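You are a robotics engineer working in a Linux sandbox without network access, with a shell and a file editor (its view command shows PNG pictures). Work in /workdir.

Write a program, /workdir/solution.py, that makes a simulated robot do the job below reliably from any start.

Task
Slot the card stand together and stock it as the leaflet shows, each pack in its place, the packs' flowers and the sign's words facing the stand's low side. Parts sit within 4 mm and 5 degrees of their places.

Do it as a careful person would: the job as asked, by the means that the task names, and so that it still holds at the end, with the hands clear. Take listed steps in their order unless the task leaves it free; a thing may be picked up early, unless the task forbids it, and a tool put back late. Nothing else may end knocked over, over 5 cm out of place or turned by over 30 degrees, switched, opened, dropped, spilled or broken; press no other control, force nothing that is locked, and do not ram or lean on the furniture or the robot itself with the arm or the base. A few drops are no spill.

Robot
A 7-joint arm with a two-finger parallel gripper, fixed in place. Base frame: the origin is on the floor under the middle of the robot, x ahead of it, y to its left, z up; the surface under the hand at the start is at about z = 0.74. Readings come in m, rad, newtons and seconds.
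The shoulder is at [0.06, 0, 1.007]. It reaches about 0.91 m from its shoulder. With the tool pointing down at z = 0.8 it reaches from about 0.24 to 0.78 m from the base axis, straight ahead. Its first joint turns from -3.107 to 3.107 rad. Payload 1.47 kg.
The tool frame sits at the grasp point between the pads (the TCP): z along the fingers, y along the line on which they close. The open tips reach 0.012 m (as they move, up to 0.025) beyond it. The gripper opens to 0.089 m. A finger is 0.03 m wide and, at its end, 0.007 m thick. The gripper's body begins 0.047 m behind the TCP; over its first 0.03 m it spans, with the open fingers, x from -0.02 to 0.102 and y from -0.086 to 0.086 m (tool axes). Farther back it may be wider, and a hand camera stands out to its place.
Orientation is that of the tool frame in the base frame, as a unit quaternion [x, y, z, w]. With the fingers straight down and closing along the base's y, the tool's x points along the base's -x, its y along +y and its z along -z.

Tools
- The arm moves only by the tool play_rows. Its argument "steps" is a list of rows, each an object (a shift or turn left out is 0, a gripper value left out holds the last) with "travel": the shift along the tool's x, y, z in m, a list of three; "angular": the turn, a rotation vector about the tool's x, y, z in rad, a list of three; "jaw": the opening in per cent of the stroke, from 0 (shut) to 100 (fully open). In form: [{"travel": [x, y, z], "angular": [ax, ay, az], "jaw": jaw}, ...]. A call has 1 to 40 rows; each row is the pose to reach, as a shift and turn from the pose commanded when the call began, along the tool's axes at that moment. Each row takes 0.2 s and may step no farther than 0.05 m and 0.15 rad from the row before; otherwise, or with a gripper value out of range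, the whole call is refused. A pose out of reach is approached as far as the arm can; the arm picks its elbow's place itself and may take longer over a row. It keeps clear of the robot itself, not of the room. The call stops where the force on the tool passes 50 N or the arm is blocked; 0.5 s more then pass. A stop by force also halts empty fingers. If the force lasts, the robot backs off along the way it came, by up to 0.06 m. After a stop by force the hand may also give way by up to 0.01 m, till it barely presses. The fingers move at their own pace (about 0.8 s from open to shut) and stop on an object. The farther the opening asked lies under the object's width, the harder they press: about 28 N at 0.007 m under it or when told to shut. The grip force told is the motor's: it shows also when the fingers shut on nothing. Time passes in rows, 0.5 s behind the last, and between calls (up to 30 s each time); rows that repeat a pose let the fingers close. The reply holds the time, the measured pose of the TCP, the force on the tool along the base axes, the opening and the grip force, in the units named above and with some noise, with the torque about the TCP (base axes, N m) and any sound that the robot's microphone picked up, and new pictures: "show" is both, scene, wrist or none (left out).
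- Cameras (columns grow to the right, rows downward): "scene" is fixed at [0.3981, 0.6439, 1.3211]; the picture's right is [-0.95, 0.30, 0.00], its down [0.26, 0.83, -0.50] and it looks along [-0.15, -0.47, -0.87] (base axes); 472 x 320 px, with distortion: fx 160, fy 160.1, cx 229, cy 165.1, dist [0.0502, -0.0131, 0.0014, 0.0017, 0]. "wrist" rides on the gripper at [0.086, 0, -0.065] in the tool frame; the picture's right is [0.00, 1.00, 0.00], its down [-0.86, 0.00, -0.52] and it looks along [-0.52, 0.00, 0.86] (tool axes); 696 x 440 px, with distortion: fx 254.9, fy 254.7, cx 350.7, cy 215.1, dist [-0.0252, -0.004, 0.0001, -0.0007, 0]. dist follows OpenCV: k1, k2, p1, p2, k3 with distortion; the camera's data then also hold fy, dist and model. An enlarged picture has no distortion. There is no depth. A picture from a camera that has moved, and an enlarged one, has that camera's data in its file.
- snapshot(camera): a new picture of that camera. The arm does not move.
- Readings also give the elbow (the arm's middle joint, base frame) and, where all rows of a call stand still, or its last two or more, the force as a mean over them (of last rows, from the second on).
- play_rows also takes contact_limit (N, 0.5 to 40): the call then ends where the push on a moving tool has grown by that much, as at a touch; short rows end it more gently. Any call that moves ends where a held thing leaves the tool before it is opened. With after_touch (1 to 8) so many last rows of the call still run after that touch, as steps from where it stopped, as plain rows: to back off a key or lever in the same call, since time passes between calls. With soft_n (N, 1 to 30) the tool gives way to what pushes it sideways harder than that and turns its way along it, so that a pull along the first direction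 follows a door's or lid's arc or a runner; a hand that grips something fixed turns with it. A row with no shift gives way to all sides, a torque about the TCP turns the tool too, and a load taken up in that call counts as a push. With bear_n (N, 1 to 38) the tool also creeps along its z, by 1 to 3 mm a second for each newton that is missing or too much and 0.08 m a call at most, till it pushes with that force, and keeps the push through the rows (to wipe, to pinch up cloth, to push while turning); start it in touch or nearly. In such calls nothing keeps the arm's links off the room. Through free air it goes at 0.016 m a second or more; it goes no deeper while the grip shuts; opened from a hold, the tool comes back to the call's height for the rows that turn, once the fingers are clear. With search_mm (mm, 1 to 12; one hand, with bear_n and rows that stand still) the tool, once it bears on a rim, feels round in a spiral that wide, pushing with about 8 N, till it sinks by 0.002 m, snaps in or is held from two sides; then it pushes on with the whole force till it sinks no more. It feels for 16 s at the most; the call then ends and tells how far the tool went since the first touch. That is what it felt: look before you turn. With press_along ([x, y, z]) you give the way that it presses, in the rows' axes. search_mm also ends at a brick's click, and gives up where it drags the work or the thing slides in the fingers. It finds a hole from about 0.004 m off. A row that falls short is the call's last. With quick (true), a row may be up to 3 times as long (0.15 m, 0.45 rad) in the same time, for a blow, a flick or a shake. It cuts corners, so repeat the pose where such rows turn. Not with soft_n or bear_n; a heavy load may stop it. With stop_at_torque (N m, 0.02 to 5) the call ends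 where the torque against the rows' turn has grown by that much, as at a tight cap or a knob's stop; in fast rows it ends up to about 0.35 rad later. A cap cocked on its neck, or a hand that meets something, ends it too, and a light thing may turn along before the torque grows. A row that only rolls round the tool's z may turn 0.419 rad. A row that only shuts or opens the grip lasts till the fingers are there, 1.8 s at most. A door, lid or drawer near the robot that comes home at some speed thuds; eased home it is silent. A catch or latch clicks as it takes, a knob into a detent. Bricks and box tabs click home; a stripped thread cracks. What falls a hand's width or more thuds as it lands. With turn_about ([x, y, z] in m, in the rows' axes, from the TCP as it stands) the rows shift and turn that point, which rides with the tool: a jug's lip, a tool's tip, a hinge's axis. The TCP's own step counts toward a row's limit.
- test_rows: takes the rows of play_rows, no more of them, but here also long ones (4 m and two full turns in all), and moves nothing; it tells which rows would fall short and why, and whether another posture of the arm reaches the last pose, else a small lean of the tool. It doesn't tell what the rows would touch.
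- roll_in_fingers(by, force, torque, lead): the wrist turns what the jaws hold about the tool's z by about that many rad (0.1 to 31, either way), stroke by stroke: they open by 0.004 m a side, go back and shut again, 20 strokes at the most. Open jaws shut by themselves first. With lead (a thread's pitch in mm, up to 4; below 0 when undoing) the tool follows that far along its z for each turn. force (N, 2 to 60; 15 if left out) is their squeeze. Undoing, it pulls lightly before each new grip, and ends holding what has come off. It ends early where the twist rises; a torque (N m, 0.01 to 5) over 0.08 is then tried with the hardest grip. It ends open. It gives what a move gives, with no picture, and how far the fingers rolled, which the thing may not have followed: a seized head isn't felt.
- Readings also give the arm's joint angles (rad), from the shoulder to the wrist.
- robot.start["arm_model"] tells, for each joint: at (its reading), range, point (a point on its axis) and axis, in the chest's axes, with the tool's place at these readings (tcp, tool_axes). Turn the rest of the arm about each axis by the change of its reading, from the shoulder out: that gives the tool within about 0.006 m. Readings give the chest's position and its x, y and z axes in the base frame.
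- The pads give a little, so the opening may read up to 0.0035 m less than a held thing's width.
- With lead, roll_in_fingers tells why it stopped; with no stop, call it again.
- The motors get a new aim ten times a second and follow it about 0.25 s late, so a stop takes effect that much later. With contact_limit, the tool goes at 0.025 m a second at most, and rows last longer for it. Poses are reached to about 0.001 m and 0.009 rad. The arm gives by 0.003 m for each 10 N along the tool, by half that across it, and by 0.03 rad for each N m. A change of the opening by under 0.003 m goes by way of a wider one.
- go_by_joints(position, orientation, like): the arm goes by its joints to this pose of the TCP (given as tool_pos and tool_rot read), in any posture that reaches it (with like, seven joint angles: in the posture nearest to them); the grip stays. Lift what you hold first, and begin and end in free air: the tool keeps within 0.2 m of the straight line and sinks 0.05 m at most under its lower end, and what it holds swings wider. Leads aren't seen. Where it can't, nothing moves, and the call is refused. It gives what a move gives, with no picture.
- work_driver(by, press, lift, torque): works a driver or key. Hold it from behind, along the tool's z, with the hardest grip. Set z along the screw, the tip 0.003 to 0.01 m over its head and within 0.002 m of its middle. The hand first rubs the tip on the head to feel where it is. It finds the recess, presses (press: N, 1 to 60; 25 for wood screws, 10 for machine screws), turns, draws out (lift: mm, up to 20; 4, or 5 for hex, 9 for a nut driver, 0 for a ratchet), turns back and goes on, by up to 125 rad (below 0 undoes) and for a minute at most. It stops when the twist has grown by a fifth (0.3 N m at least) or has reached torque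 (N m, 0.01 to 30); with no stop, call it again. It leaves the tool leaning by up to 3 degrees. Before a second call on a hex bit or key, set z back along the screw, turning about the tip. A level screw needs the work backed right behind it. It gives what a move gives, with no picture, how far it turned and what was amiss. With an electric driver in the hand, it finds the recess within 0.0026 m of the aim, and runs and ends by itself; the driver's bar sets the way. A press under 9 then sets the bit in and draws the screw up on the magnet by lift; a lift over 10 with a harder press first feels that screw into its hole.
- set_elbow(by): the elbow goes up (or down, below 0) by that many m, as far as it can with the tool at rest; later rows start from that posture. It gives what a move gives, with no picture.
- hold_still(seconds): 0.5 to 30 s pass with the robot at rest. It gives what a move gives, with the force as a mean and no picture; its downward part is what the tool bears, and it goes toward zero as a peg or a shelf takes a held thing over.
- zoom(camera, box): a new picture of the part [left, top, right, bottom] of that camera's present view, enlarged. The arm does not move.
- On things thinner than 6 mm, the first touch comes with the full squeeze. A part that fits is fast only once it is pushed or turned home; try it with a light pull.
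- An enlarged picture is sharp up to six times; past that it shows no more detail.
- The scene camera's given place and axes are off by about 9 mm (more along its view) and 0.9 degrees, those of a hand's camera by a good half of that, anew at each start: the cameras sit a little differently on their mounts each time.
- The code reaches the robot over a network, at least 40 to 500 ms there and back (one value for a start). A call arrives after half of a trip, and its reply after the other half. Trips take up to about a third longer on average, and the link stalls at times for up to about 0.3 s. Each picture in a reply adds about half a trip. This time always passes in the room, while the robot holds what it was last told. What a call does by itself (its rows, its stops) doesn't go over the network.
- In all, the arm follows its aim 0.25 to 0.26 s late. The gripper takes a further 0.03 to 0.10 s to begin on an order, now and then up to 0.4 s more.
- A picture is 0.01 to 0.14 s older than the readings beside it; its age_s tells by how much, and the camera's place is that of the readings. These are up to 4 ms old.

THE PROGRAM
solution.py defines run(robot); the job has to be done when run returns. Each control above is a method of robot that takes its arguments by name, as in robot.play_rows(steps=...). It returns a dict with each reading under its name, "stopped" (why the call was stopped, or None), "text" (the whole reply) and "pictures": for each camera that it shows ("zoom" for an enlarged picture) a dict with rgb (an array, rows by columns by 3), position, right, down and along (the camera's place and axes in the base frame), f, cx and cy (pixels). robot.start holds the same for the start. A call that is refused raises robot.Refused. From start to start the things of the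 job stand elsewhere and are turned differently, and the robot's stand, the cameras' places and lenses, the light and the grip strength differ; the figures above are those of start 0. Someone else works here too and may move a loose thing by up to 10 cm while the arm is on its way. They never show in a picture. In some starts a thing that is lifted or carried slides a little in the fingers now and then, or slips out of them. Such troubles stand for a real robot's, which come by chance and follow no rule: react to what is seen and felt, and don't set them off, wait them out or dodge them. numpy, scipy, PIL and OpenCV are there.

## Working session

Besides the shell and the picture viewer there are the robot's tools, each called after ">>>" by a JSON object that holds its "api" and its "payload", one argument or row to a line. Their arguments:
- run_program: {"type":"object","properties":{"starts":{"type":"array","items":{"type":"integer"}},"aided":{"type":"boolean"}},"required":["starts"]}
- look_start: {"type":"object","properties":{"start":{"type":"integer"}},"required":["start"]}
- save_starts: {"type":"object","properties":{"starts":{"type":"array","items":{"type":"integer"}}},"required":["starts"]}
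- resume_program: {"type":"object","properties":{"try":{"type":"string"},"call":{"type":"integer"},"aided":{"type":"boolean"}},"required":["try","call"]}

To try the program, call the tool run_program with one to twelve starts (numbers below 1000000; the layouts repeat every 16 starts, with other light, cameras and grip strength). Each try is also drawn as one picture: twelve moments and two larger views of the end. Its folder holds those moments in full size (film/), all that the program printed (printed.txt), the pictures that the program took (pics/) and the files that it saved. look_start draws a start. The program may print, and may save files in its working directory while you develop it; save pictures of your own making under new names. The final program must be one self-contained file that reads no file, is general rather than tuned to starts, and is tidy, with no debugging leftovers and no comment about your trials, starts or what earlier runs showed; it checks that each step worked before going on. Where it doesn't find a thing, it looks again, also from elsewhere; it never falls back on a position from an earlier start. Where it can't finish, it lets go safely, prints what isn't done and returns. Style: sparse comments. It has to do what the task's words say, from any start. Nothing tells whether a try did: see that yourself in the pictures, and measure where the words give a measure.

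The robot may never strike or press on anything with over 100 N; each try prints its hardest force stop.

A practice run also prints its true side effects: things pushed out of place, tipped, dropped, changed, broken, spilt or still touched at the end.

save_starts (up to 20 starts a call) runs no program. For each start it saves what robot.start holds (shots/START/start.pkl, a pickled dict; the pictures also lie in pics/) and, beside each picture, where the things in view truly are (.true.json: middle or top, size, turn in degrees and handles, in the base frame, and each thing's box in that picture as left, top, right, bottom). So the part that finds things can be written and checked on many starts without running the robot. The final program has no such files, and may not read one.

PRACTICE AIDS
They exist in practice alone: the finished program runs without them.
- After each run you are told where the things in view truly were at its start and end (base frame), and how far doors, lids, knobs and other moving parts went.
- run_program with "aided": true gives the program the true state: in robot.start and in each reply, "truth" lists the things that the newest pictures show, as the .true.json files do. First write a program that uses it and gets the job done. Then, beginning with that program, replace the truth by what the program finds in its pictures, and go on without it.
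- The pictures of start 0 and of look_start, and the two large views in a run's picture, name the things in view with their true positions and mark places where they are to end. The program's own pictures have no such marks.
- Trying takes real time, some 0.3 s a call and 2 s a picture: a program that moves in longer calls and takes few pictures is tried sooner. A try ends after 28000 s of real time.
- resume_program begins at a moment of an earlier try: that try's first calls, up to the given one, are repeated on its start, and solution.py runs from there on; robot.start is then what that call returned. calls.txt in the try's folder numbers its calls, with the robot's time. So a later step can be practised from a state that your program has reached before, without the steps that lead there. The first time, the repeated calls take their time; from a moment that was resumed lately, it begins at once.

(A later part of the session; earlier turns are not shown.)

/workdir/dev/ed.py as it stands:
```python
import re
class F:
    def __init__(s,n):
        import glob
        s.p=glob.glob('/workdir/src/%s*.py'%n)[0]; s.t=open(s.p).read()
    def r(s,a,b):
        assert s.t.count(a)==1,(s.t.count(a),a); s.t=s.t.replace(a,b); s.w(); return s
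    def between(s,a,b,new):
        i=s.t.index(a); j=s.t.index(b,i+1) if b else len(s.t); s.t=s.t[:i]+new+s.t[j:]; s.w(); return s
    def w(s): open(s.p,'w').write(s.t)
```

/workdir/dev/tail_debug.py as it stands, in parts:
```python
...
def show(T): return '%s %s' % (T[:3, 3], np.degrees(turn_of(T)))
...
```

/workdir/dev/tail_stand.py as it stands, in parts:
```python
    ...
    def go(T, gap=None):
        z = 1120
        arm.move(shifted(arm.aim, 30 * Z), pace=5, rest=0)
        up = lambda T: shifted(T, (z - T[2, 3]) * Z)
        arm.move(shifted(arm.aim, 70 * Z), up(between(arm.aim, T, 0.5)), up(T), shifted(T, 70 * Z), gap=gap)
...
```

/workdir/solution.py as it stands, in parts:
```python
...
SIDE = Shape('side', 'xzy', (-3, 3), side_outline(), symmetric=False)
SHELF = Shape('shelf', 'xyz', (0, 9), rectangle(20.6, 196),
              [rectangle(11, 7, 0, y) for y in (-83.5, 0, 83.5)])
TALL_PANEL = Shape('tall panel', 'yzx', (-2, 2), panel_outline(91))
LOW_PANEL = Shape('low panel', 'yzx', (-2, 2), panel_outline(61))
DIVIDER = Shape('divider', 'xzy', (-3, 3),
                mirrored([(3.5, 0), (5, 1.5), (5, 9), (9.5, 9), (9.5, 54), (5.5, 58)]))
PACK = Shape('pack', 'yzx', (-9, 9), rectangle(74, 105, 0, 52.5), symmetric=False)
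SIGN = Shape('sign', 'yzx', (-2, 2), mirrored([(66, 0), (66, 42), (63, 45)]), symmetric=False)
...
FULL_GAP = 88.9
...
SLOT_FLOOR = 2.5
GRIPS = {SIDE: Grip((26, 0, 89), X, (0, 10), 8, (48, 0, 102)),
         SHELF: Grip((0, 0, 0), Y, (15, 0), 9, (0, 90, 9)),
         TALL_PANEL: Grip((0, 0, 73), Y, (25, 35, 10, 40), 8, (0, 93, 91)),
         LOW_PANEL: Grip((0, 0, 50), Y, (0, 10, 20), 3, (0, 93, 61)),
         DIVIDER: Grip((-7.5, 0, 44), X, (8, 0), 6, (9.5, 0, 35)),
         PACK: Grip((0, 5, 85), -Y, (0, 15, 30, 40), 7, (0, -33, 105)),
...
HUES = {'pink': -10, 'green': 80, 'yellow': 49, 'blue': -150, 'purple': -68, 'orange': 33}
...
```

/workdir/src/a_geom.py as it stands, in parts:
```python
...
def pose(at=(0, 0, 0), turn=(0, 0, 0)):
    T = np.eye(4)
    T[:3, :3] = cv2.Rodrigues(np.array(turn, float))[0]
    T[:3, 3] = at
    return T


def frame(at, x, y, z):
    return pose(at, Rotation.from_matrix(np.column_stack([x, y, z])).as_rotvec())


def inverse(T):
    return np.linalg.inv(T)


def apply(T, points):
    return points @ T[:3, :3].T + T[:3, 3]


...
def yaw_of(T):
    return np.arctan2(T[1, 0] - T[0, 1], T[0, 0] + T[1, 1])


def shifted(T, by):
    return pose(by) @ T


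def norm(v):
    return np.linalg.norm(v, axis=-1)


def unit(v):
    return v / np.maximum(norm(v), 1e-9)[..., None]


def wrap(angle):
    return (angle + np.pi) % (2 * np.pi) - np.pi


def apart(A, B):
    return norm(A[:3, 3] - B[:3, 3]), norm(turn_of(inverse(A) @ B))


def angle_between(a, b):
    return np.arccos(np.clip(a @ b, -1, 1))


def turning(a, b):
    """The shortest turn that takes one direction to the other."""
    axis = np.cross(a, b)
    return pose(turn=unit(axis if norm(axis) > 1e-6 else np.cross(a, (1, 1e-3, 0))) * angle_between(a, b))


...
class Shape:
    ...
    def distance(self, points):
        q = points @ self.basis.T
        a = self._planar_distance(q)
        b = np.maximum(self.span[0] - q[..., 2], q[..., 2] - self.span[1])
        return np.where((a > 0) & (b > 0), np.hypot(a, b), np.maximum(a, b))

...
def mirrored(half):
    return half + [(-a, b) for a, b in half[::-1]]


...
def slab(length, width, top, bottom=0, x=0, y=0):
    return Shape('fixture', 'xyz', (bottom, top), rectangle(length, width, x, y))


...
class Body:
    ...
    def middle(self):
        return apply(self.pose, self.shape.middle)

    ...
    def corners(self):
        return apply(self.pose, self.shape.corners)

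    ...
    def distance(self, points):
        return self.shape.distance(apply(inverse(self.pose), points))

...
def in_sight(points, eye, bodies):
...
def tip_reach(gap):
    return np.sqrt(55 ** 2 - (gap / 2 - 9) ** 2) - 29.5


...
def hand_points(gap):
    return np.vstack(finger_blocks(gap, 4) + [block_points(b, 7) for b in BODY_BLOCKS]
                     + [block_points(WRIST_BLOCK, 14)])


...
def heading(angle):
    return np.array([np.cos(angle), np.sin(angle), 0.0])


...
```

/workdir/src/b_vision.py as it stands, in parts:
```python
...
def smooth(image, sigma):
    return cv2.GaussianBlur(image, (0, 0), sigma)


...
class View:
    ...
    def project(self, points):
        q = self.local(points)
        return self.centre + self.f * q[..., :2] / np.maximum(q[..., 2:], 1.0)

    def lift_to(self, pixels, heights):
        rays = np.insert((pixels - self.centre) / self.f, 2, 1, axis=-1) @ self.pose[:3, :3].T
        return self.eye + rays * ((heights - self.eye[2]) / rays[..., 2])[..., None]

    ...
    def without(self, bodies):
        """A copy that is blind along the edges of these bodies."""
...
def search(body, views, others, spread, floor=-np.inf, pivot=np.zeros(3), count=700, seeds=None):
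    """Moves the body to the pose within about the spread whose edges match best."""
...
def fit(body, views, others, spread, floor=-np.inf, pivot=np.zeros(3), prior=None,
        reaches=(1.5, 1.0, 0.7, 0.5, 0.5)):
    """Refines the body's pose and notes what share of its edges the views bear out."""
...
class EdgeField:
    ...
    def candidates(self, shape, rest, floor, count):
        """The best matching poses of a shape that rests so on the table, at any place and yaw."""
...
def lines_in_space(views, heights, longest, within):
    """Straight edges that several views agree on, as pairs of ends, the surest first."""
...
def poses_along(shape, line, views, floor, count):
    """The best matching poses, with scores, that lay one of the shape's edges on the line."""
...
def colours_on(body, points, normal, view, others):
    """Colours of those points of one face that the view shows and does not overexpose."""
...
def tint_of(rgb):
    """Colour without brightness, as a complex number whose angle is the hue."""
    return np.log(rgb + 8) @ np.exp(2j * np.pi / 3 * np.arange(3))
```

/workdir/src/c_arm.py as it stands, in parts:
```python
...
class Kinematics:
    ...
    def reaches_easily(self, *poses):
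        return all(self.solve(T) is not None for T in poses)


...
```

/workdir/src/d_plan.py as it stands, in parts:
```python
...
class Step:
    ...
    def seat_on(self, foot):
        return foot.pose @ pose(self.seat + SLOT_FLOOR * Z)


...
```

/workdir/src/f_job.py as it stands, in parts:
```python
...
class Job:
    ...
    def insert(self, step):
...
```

View /workdir/runs/003_start0/pics/002_zoom.png

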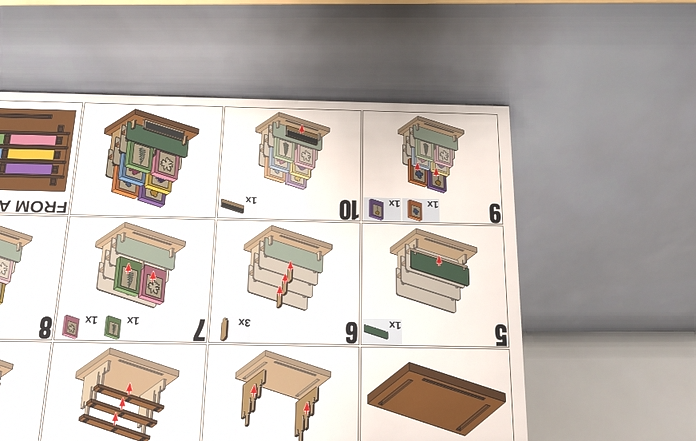

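View /workdir/runs/004_start0/pics/002_zoom.png

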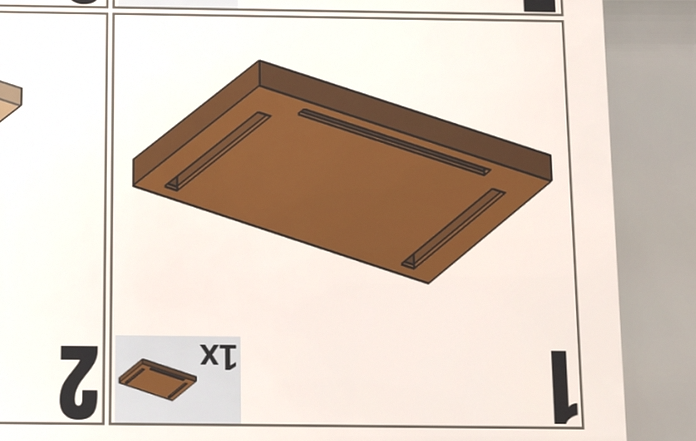

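View /workdir/pics/all_scene0.png

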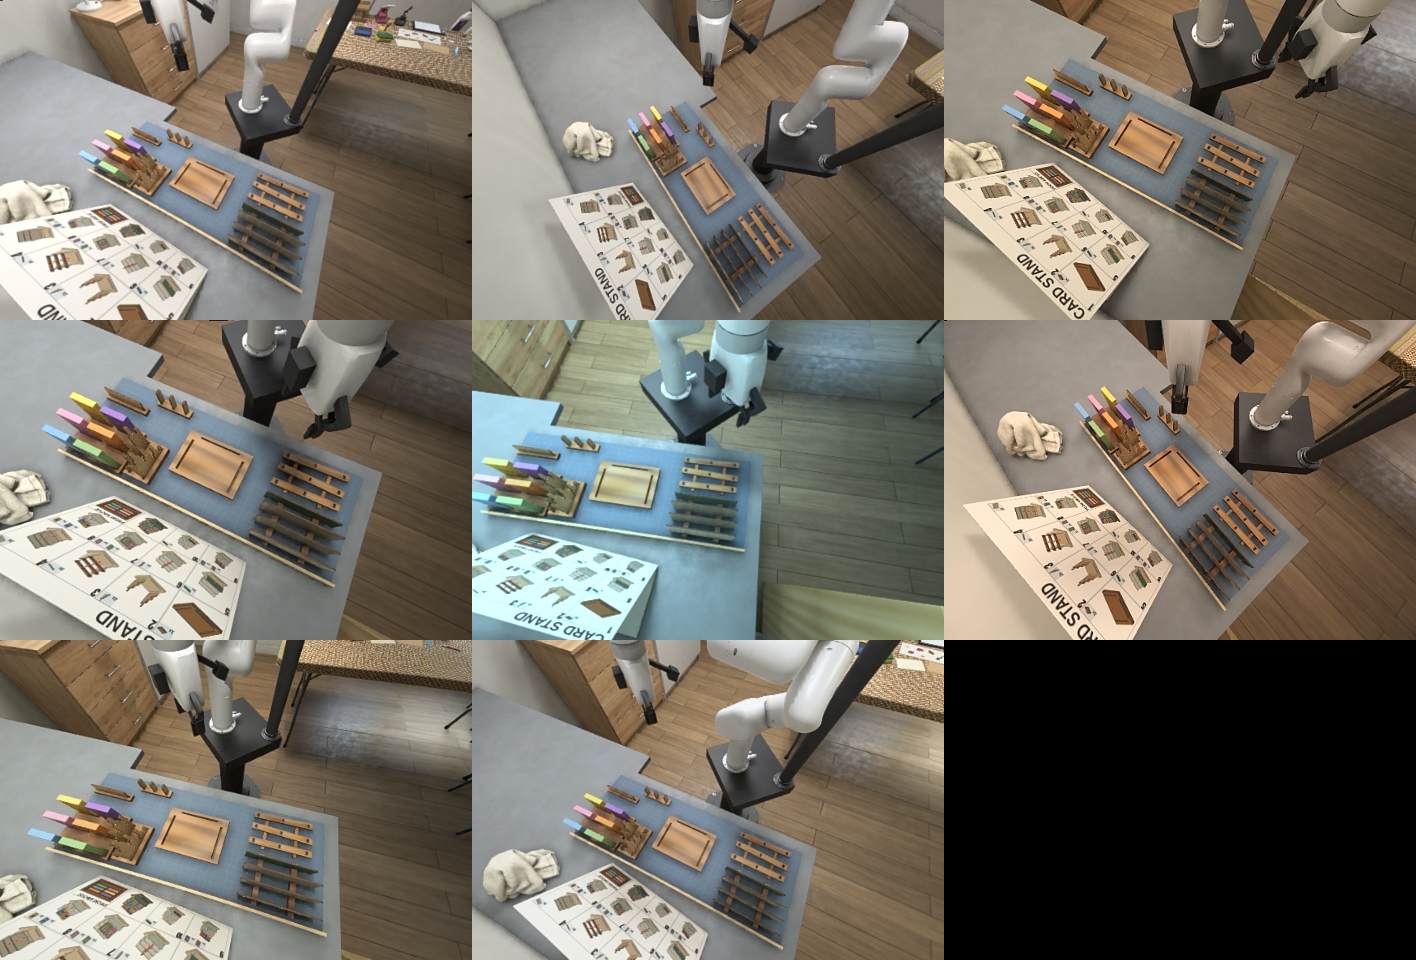

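```bash
cd /workdir && git init -q . 2>/dev/null; rm -rf .git; cat > src/e_scene.py <<'EOF'


# ---------------------------------------------------------------- what stands where

TABLE = 740.0
MAT_TOP, TABLE_TOP = -1.5, -11.0  # from the underside of the foot's model
RACK_RESTS = {PACK: 1, TALL_PANEL: 1, SIDE: 1, SHELF: 6, LOW_PANEL: 1, SIGN: 1, DIVIDER: 2}
SURE = 0.75


def gap_between(body, other):
    if norm(body.middle - other.middle) > body.shape.radius + other.shape.radius:
        return np.inf
    return other.distance(body.points).min()


def carry(bodies, move):
    for body in bodies:
        body.pose = move @ body.pose


def face_points(x, ys, zs):
    return np.array([(x, y, z) for y in ys for z in zs], float)


class Scene:
    def __init__(self, foot):
        self.foot, self.loose, self.placed, self.fixtures = foot, [], [], []
        self.mat = None

    @property
    def stand(self):
        return [self.foot] + self.placed

    @property
    def things(self):
        return self.stand + self.loose

    @property
    def bodies(self):
        return self.things + self.fixtures

    @property
    def level(self):
        return self.foot.pose[2, 3]

    @property
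    def top(self):
        return max([self.level + SIDE.size[2]] + [b.corners[:, 2].max() for b in self.things])

    # ---- room

    def off_mat(self, points):
        return (abs(apply(inverse(self.mat.pose), points)) - self.mat.shape.size / 2)[:, :2].max(1)

    def clearance(self, points, ignored=None, enough=12.0):
        """Distance of the points from all things; what lies far off the mat counts as unknown ground."""
        beyond = self.off_mat(points)
        ground = np.where(beyond < 0, MAT_TOP - 1, TABLE_TOP + (beyond - 80).clip(0) * 0.8)
        least = min(enough, (points[:, 2] - self.level - ground).min())
        points = points[points[:, 2] < self.top + enough]
        for body in self.bodies:
            if body is not ignored and least > 0:
                low, high = body.corners.min(0) - least, body.corners.max(0) + least
                near = points
                for axis in (2, 1, 0):
                    near = near[(near[:, axis] > low[axis]) & (near[:, axis] < high[axis])]
                least = body.distance(near).min(initial=least)
        return least

    def lift_needed(self, points, berth):
        """How far the points must rise to pass over all that is within the berth of them."""
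        lift = self.level + (15 if self.fixtures else SIDE.size[2]) - points[:, 2].min()
        for body in self.bodies:
            centre, sizes, angle = cv2.minAreaRect(body.corners[:, :2].astype(np.float32))
            q = apply(inverse(pose((*centre, 0), np.radians(angle) * Z)), points)
            near = (abs(q[:, :2]) < np.array(sizes) / 2 + berth).all(1)
            if near.any():
                lift = max(lift, body.corners[:, 2].max() - points[near, 2].min())
        return lift

    def share_seen(self, body, eye):
        return in_sight(body.points, eye, self.bodies).mean()

    # ---- the kit as it is laid out

    def find_mat(self, view, away):
        """The mat is the patch that has the colour seen round the foot."""
        ring = apply(self.foot.pose, np.array([(x, y, 0) for x in (-100, -9, 82) for y in range(-120, 121, 10)
                                               if x != -9 or abs(y) == 120], float))
        tint, cells = tint_of(smooth(view.rgb, 1.5)), view.cell(view.project(ring))
        alike = (abs(tint - tint_of(np.median(view.rgb[cells], 0))) < 0.15) & (view.free > 0)
        labels = cv2.connectedComponents(cv2.dilate(alike.astype(np.uint8), np.ones((3, 3), np.uint8)))[1]
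        pixels = np.argwhere(alike & (labels == np.median(labels[cells])))[:, ::-1]
        points = np.vstack([view.lift_to(pixels, self.level), ring])
        centre, sizes, angle = cv2.minAreaRect(points[:, :2].astype(np.float32))
        turn = np.radians(angle) + (np.pi / 2 if sizes[0] > sizes[1] else 0)
        turn += np.pi * (heading(turn) @ away < 0)
        self.mat = Body(slab(*np.minimum(np.sort(sizes), (600, 1100)), MAT_TOP, TABLE_TOP),
                        pose((*centre, self.level), turn * Z))

    def rack_top(self, shape):
        return self.level + RACKS[shape][0].span[1] + 1

    def refit(self, body, views):
        return fit(body, views, self.bodies, (2, 2, 2, 0.02, 0.02, 0.03), self.rack_top(body.shape))

    def locate_near(self, shape, T, views):
        body, turn = Body(shape, T), 3 / norm(shape.size[:2] / 2)
        others = [b for b in self.things if norm(b.middle - body.middle) > 1]
        search(body, views, others, (2, 2, 2, 0.01, 0.01, turn), self.rack_top(shape), count=300)
        fit(body, views, others, (2, 2, 2, 0.02, 0.02, 0.03), self.rack_top(shape))
        return body

    def find_racked(self, shape, count, field, views):
        found = []
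        for T in field.candidates(shape, pose(RACK_RESTS[shape] * Z), 13, 80):
            if len(found) < count + 10 and all(gap_between(Body(shape, T), b) > 1 for b in self.things):
                found.append(self.locate_near(shape, T, views))
        for _ in range(count):
            best = max(found, key=lambda b: b.support, default=None)
            if best is None or best.support < 0.68:
                return
            self.loose.append(best)
            found = [b for b in found if gap_between(b, best) > 1]
            for body in found:
                if norm(body.middle - best.middle) < 120:
                    self.refit(body, views)

    def add_fixtures(self):
        depth, length, _ = self.mat.shape.size
        self.fixtures = [Body(slab(12, length, 20, x=depth / 2 + 4), self.mat.pose)]
        for body in self.loose:
            base = pose((*body.pose[:2, 3], self.level), yaw_of(body.pose) * Z)
            self.fixtures += [Body(shape, base) for shape in RACKS[body.shape]]

    # ---- colours and print

    def share_printed(self, body, views, probes, normal, plain, plain_normal):
        """The share of the probes whose colour is not that of the plain card, if they are seen."""
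        differs = []
        for view in views:
            ground = colours_on(body, plain, plain_normal, view, self.bodies)
            if len(ground) > 2:
                card, colours = np.median(ground, 0), colours_on(body, probes, normal, view, self.bodies)
                differs += list((abs(tint_of(colours) - tint_of(card)) > 0.45 * abs(tint_of(card))) if normal[0] < 0
                                else colours.sum(1) < 0.8 * card.sum())
        return np.mean(differs) if len(differs) > 10 else None

    def print_agrees(self, body, views):
        """From 0 to over 1: how well the print lies where the model has it, the picture on -x."""
        if body.shape is SIGN:
            front = self.share_printed(body, views, face_points(-2, range(-58, 59, 4), (20, 37)), -X,
                                       face_points(0, range(-50, 51, 10), [45]), Z)
            return 0.45 if front is None else front
        margin = ((-32, 32), range(70, 101, 5))
        front = self.share_printed(body, views, face_points(-9, range(-20, 21, 4), (85, 90)), -X,
                                   face_points(-9, *margin), -X)
        back = self.share_printed(body, views, face_points(9, (-25, -23, -21, 21, 23, 25), range(56, 61)), X,
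                                  face_points(9, *margin), X)
        return (0.45 if front is None else front) + (back or 0)

    def orient(self, body, views, flips):
        """Turns the model over so that it faces as the thing does."""
        first, ranked = replace(body), []
        for flip in flips:
            body.pose = first.flipped(flip).pose
            merit = fit(body, views, self.bodies, (1, 1, 1, 0.01, 0.01, 0.01), pivot=body.shape.middle)
            if body.shape in (PACK, SIGN):
                merit += 0.3 * self.print_agrees(body, views)
            ranked.append((merit + 0.004 * body.pose[2, 2], body.pose, body.support))
        note('orient', body.shape.name, [round(r[0], 3) for r in ranked])  #dbg
        _, body.pose, body.support = max(ranked, key=lambda entry: entry[0])

    def hue_of(self, pack, views):
        rim = np.arange(70, 101, 5)
        patches = [(face_points(0, range(-25, 26, 5), [105]), Z)]
        for side in (1, -1):
            patches += [(face_points(9 * side, (-32, 32), rim), side * X),
                        (face_points(0, [37 * side], rim), side * Y)]
        return np.angle(sum(tint_of(colours_on(pack, *patch, view, self.bodies)).sum()
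                            for patch in patches for view in views))

    def name_packs(self, views):
        packs = [b for b in self.loose if b.shape is PACK and not b.colour]
        names = [name for name in HUES if name not in [b.colour for b in self.things]]
        hues = [self.hue_of(pack, views) for pack in packs]
        note('hues', np.degrees(hues))  #dbg
        misses = wrap(np.subtract.outer(hues, np.radians([HUES[name] for name in names]))) ** 2
        for i, j in zip(*linear_sum_assignment(misses)):
            packs[i].colour = names[j]

    # ---- things that have moved

    def track_stand(self, views, held=()):
        """Follows a small shift of the stand; tells whether the stand was seen."""
        others, spread = self.bodies[1:] + list(held), (2, 2, 0.3, 0.001, 0.001, 0.02)
        foot = replace(self.foot)
        search(foot, views, others, spread, self.level + 3, count=300)
        fit(foot, views, others, spread, self.level + 3, prior=self.foot.pose)
        note('  foot', round(foot.support, 2), show(inverse(self.foot.pose) @ foot.pose))  #dbg
        if foot.support > 0.7:
            carry(self.stand, pose(foot.pose[:3, 3], yaw_of(foot.pose) * Z) @ inverse(self.foot.pose))
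        return foot.support > 0.7

    def relocate(self, views, held=()):
        """Finds the stand after a large shift, and whether the mat went with it."""
        before, stand = self.foot.pose, replace(self.foot, riders=tuple(self.placed))
        shifts = np.arange(-120, 121, 6)
        seeds = np.array([(x, y, 0, 0, 0, turn) for x, y, turn in product(shifts, shifts, np.arange(-8, 9) * 0.05)])
        search(stand, views, self.stand, (4, 4, 0.1, 0, 0, 0.03), self.level + 3, count=2000, seeds=seeds)
        carry(self.stand, stand.pose @ inverse(before))
        if not self.track_stand(views, held):
            carry(self.stand, before @ inverse(self.foot.pose))
            return False
        move = self.foot.pose @ inverse(before)
        if apart(before, self.foot.pose)[0] > 6 and 0 <= sum(
                self.locate_near(b.shape, move @ b.pose, views).support
                - self.locate_near(b.shape, b.pose, views).support for b in self.loose):
            note('mat moved', show(inverse(before) @ self.foot.pose))  #dbg
            carry(self.loose + self.fixtures + [self.mat], move)
        return True

    def measure(self, body, views, reach):
        others = [b for b in self.bodies if b is not body]
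        arms = np.sqrt((body.shape.size ** 2).sum() - body.shape.size ** 2) / 2
        spread = reach * np.r_[1, 1, 1, 1 / arms]
        near = replace(body)
        search(body, views, others, spread, pivot=body.shape.middle)
        for guess in (near, body):
            fit(guess, views, others, spread, pivot=body.shape.middle)
        if near.support > body.support - 0.03:
            body.pose, body.support = near.pose, near.support

    def settle(self, body):
        """Sets a model squarely on the mat if that is how the thing rests."""
        up = np.round(body.pose[2, :3])
        square = pose(body.middle) @ turning(body.pose[:3, :3] @ unit(up), Z) @ pose(-body.middle) @ body.pose
        sink = apply(square, body.shape.corners)[:, 2].min() - self.level - MAT_TOP
        if norm(up) == 1 and abs(sink) < 2 and norm(apply(square, body.shape.corners) - body.corners).max() < 1.5:
            body.pose = shifted(square, -0.5 * sink * Z)

    def find_stray(self, shape, views):
        """A part that may lie anywhere and anyhow, or None."""
        blind = [view.without(self.things) for view in views]
        lines = lines_in_space(blind, self.level + np.arange(TABLE_TOP, 230, 3), 2 * shape.radius,
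                               lambda points: self.off_mat(points) < 200)
        guesses = [guess for line in lines[:60]
                   for guess in poses_along(shape, line, blind, self.level + TABLE_TOP - 3, 2)]
        found = []
        for _, T in sorted(guesses, key=lambda guess: -guess[0])[:25]:
            body = Body(shape, T)
            self.measure(body, blind, 2)
            if body.support > 0.6 and all(gap_between(body, other) > -3 for other in self.bodies):
                found.append(body)
        return max(found, key=lambda b: b.support, default=None)
EOF
git mv 2>/dev/null; mv src/f_job.py src/g_job.py
cat > src/f_grasp.py <<'EOF'


# ---------------------------------------------------------------- where to hold and where to set down

STEEPEST = np.radians(62)
TIPPED = [np.array([i * 0.77, 0, j * 0.64]) for i in (1, -1) for j in (1, -1)]
RESTS = {SIDE: [Z, -X], SHELF: [Z, -Z, *TIPPED], DIVIDER: [Z, X, -X, Y, -Y], PACK: [Z, Y, -Y, -X, X],
         TALL_PANEL: [Z, Y, -Y, -Z], LOW_PANEL: [Z, Y, -Y, X, -X], SIGN: [Z, Y, -Y, X, -X]}


@dataclass(eq=False)
class Hold:
    """The tool's pose in a part's axes, the width between the pads, and how wide they come and go."""
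    tool: np.ndarray
    width: float
    opening: float
    grip: Grip = None


def way_out(tool):
    """The steepest way along which the open fingers leave a thing."""
    return unit(Z - tool[:3, 1] * tool[2, 1])


@lru_cache(maxsize=None)
def pinches(shape):
    """Places where the pads can close on a part, from its faces or its edges: (point, axis, width)."""
    found, ring = [], np.insert(shape.loops[0], 2, np.mean(shape.span), axis=1) @ shape.basis
    depths = np.arange(0.5, FULL_GAP - 8, 0.25)
    for a, b in zip(ring, np.roll(ring, -1, 0)):
        inward = np.cross(Z, unit(b - a) @ shape.basis.T) @ shape.basis
        count = int(norm(b - a) / 14 + 0.6)
        for point in a + np.outer(np.arange(count) + 0.5, b - a) / max(count, 1):
            across = depths[shape.distance(point + np.outer(depths, inward)) > 0].min(initial=np.inf)
            found.append((point + min(6, across / 2) * inward, shape.basis[2], np.ptp(shape.span)))
            if across < FULL_GAP and inward.sum() > 0:
                found.append((point + across / 2 * inward, inward, across))
    return found


class Planner:
    def __init__(self, scene, kinematics):
        self.scene, self.kinematics = scene, kinematics

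    def has_room(self, body, T, hold, margin):
        """Whether the hand can come to the body at this pose, shut, open and leave."""
        tool = T @ hold.tool
        opened = apply(tool, hand_points(hold.opening))
        sweep = [apply(tool, hand_points(hold.width))] + [opened + d * way_out(tool) for d in (0, 12, 28, 50)]
        return all(self.scene.clearance(points, body, margin) >= margin for points in sweep)

    def fitting_hold(self, step, body):
        """The pose of the body's model and a hold with which it can go straight to its seat, or None."""
        k, scene, shape, usual = self.kinematics, self.scene, step.shape, GRIPS[step.shape]
        width, seat = shape.size @ usual.axis, step.pose_at(scene.foot, step.drop * Z)
        poses = [body.flipped(flip).pose for flip in FLIPS[:4 if shape is SHELF else 1 + shape.symmetric]]
        poses = sorted((T for T in poses if T[2, 2] > 0.6), key=lambda T: apart(T, seat)[1])
        for (reaches, margin, slack), T, grip, lean in product(
                ((k.reaches_easily, 1.4, 14), (k.reaches, 1.2, 8), (k.reaches, 0.5, 4)),
                poses, (usual, usual.mirrored()), usual.leans):
            tool = grip.tool(lean, width)
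            dip = scene.level + MAT_TOP + 0.6 - apply(T @ tool, hand_points(width))[:, 2].min()
            hold = Hold(shifted(tool, np.clip(dip, 0, 4) * Z), width, width + slack, grip)
            grasp, seated = T @ hold.tool, seat @ hold.tool
            if (angle_between(grasp[:3, 2], -Z) < STEEPEST
                    and scene.clearance(apply(seated, hand_points(width + grip.slack)), step.part, 1) > 0.5
                    and self.has_room(step.part, T, hold, margin)
                    and reaches(grasp, shifted(grasp, (shape.size[2] + 15) * Z), seated)):
                return T, hold
        return None

    def lowered(self, body, point, axis, width, direction, side):
        """The deepest hold at this pinch that has room, with its pad area, or None."""
        tool = body.pose @ frame(point, np.cross(side * axis, direction), side * axis, direction)
        up, pad = way_out(tool), (PAD + tip_reach(width) * Z) @ tool[:3, :3].T
        leading = pad[pad @ up < (pad @ up).min() + 2].mean(0)
        tool = shifted(tool, -leading + ((leading - pad) @ up).max() * up)
        lowest = apply(tool, hand_points(width))[:, 2].min() - self.scene.level - MAT_TOP - 0.3
        for sink, slack in product(np.unique(np.minimum((14, 8, 4, 1), lowest / up[2]))[::-1], (12, 6)):
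            hold = Hold(inverse(body.pose) @ shifted(tool, -sink * up), width, min(width + slack, FULL_GAP))
            pads = [apply(hold.tool, PAD + (0, y * (width / 2 - 0.6), tip_reach(width))) for y in (1, -1)]
            area = (np.maximum(*map(body.shape.distance, pads)) < 0).sum()
            if (area >= 14 and body.shape.distance(apply(hold.tool, hand_points(hold.opening))).min() > 2
                    and self.has_room(body, body.pose, hold, 1.2)):
                return hold, area
        return None

    def holds_for(self, body, up):
        """Holds on a stray part with which it can be set down with that axis up, the best first."""
        options, now_up = [], body.pose[2, :3]
        for point, axis, width in pinches(body.shape):
            first = unit(np.cross(axis, np.roll(axis, 1)))
            for angle, side in product(np.radians(np.arange(0, 360, 15)), (1, -1)):
                direction = first * np.cos(angle) + np.cross(axis, first) * np.sin(angle)
                leans = angle_between(direction, -now_up), angle_between(direction, -up)
                if max(leans) < STEEPEST:
                    cost = norm(point - body.shape.centroid) / 60 + np.square(leans).sum()
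                    options.append((cost, point, axis, width, direction, side))
        options.sort(key=lambda option: option[0])
        holds = ((cost, self.lowered(body, *pinch)) for cost, *pinch in options[:500])
        holds = ((cost - 0.5 * np.log(min(found[1], 300)), found[0]) for cost, found in holds
                 if found and self.kinematics.reaches(body.pose @ found[0].tool))
        ranked = [(cost - 0.5 * self.kinematics.reaches_easily(body.pose @ hold.tool), hold)
                  for cost, hold in islice(holds, 30)]
        return [hold for _, hold in sorted(ranked, key=lambda entry: entry[0])]

    def spots(self, body, up):
        """Poses that rest the body on free mat with that axis up, roomy and near ones first."""
        scene, shape, cell = self.scene, body.shape, 2
        size = scene.mat.shape.size[:2]
        corner = scene.mat.pose @ pose((*-size / 2, 0))
        free = np.zeros((size[::-1] / cell).astype(int), np.uint8)
        free[8:-8, 12:-1] = 1
        for other in scene.bodies:
            if other is not body:
                outline = apply(inverse(corner), other.corners)[:, :2] / cell
                cv2.fillConvexPoly(free, cv2.convexHull(outline.astype(np.int32)), 0)
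        room = cv2.distanceTransform(free, cv2.DIST_L2, 5) * cell
        places, ranked = np.argwhere(room[::7, ::7] > 12)[:, ::-1] * 7 * cell, []
        for yaw in np.arange(8) * np.pi / 4:
            rest = pose(turn=yaw * Z) @ turning(unit(up), Z) @ pose(-shape.middle)
            height = scene.level + MAT_TOP - corner[2, 3] - apply(rest, shape.corners)[:, 2].min()
            cells = ((places[:, None] + apply(rest, shape.points[::4])[:, :2]) / cell).astype(int)
            cells = cells.clip(0, np.array(room.shape[::-1]) - 1)
            turn = apart(corner @ rest, body.pose)[1]
            for place, least in zip(places, room[cells[..., 1], cells[..., 0]].min(1)):
                if least > 10:
                    T = corner @ shifted(rest, (*place, height))
                    way = norm(apply(T, shape.middle)[:2] - body.middle[:2])
                    ranked.append((0.06 * way + 4 * turn - min(least, 36), T))
        return [T for _, T in sorted(ranked, key=lambda entry: entry[0])]

    def spot_for(self, step, hold, up):
        body, tried = step.part, []
        if angle_between(hold.tool[:3, 2], -unit(up)) > STEEPEST:
            return None
        for T in self.spots(body, up):
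            if len(tried) < 60 and all(np.dot(apart(T, other), (1, 100)) > 40 for other in tried):
                tried.append(T)
                if (self.has_room(body, shifted(T, 3 * Z), hold, 3 if body.shape is not SHELF else 0.5)
                        and self.kinematics.reaches_easily(T @ hold.tool, shifted(T, 80 * Z) @ hold.tool)
                        and (up[2] < 1 or self.fitting_hold(step, replace(body, pose=T)))):
                    return T
        return None

    def turning_hold(self, step):
        """A hold with which a stray part can be set down so that it is handier, or None."""
        for up in RESTS[step.shape]:
            for hold in self.holds_for(step.part, unit(up))[step.misses:][:6]:
                if self.spot_for(step, hold, up) is not None:
                    return hold
        return None
EOF
python3 - <<'EOF'
exec(open('/workdir/dev/ed.py').read())
F('d').r("    moves: int = 0\n","    misses: int = 0\n").r("""        return foot.pose @ pose(self.seat + SLOT_FLOOR * Z)
""","""        return foot.pose @ pose(self.seat + SLOT_FLOOR * Z)

    def pose_at(self, foot, offset):
        mouth = pose((4 if self.shape is SIGN else 11) * Z)
        return self.seat_on(foot) @ pose(offset) @ mouth @ pose(turn=-np.radians(self.bow) * Y) @ inverse(mouth)

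    def is_seated(self, foot):
        seat = Body(self.shape, self.seat_on(foot))
        off = self.part.middle - seat.middle
        turn = min(apart(twin.pose, seat.pose)[1] for twin in self.part.twins)
        return norm(off) < 3.3 and off[2] < 2.2 and turn < min(np.radians(4.5), 5 / self.shape.radius)
""")
F('a').r("""    def flipped(self, flip):""","""    @property
    def twins(self):
        \"\"\"Its models that are turned over and yet look the same.\"\"\"
        return [self.flipped(flip) for flip in FLIPS[:4 if self.shape is SHELF else 1 + self.shape.symmetric]]

    def flipped(self, flip):""")
F('f').r("""        poses = [body.flipped(flip).pose for flip in FLIPS[:4 if shape is SHELF else 1 + shape.symmetric]]
        poses = sorted((T for T in poses if T[2, 2] > 0.6), key=lambda T: apart(T, seat)[1])
""","""        poses = sorted((b.pose for b in body.twins if b.pose[2, 2] > 0.6), key=lambda T: apart(T, seat)[1])
""")
EOF
grep -h -o "stopped': '[^']*'" runs/01*/replies.txt | sed -E 's/[0-9.]+/N/g' | sort | uniq -c | sort -rn | head; grep -h -o 'stopped.: "[^"]*"' runs/01*/replies.txt | sed -E 's/[0-9.]+/N/g' | sort | uniq -c | head
```

```text
      1 stopped': 'stopped in row N: the held thing left the tool; the commanded pose is now the measured one'
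     25 stopped': "stopped in row N: the force on the tool changed by as much as was asked; the commanded pose now lies on the row's line, as far along as the tool got"
```

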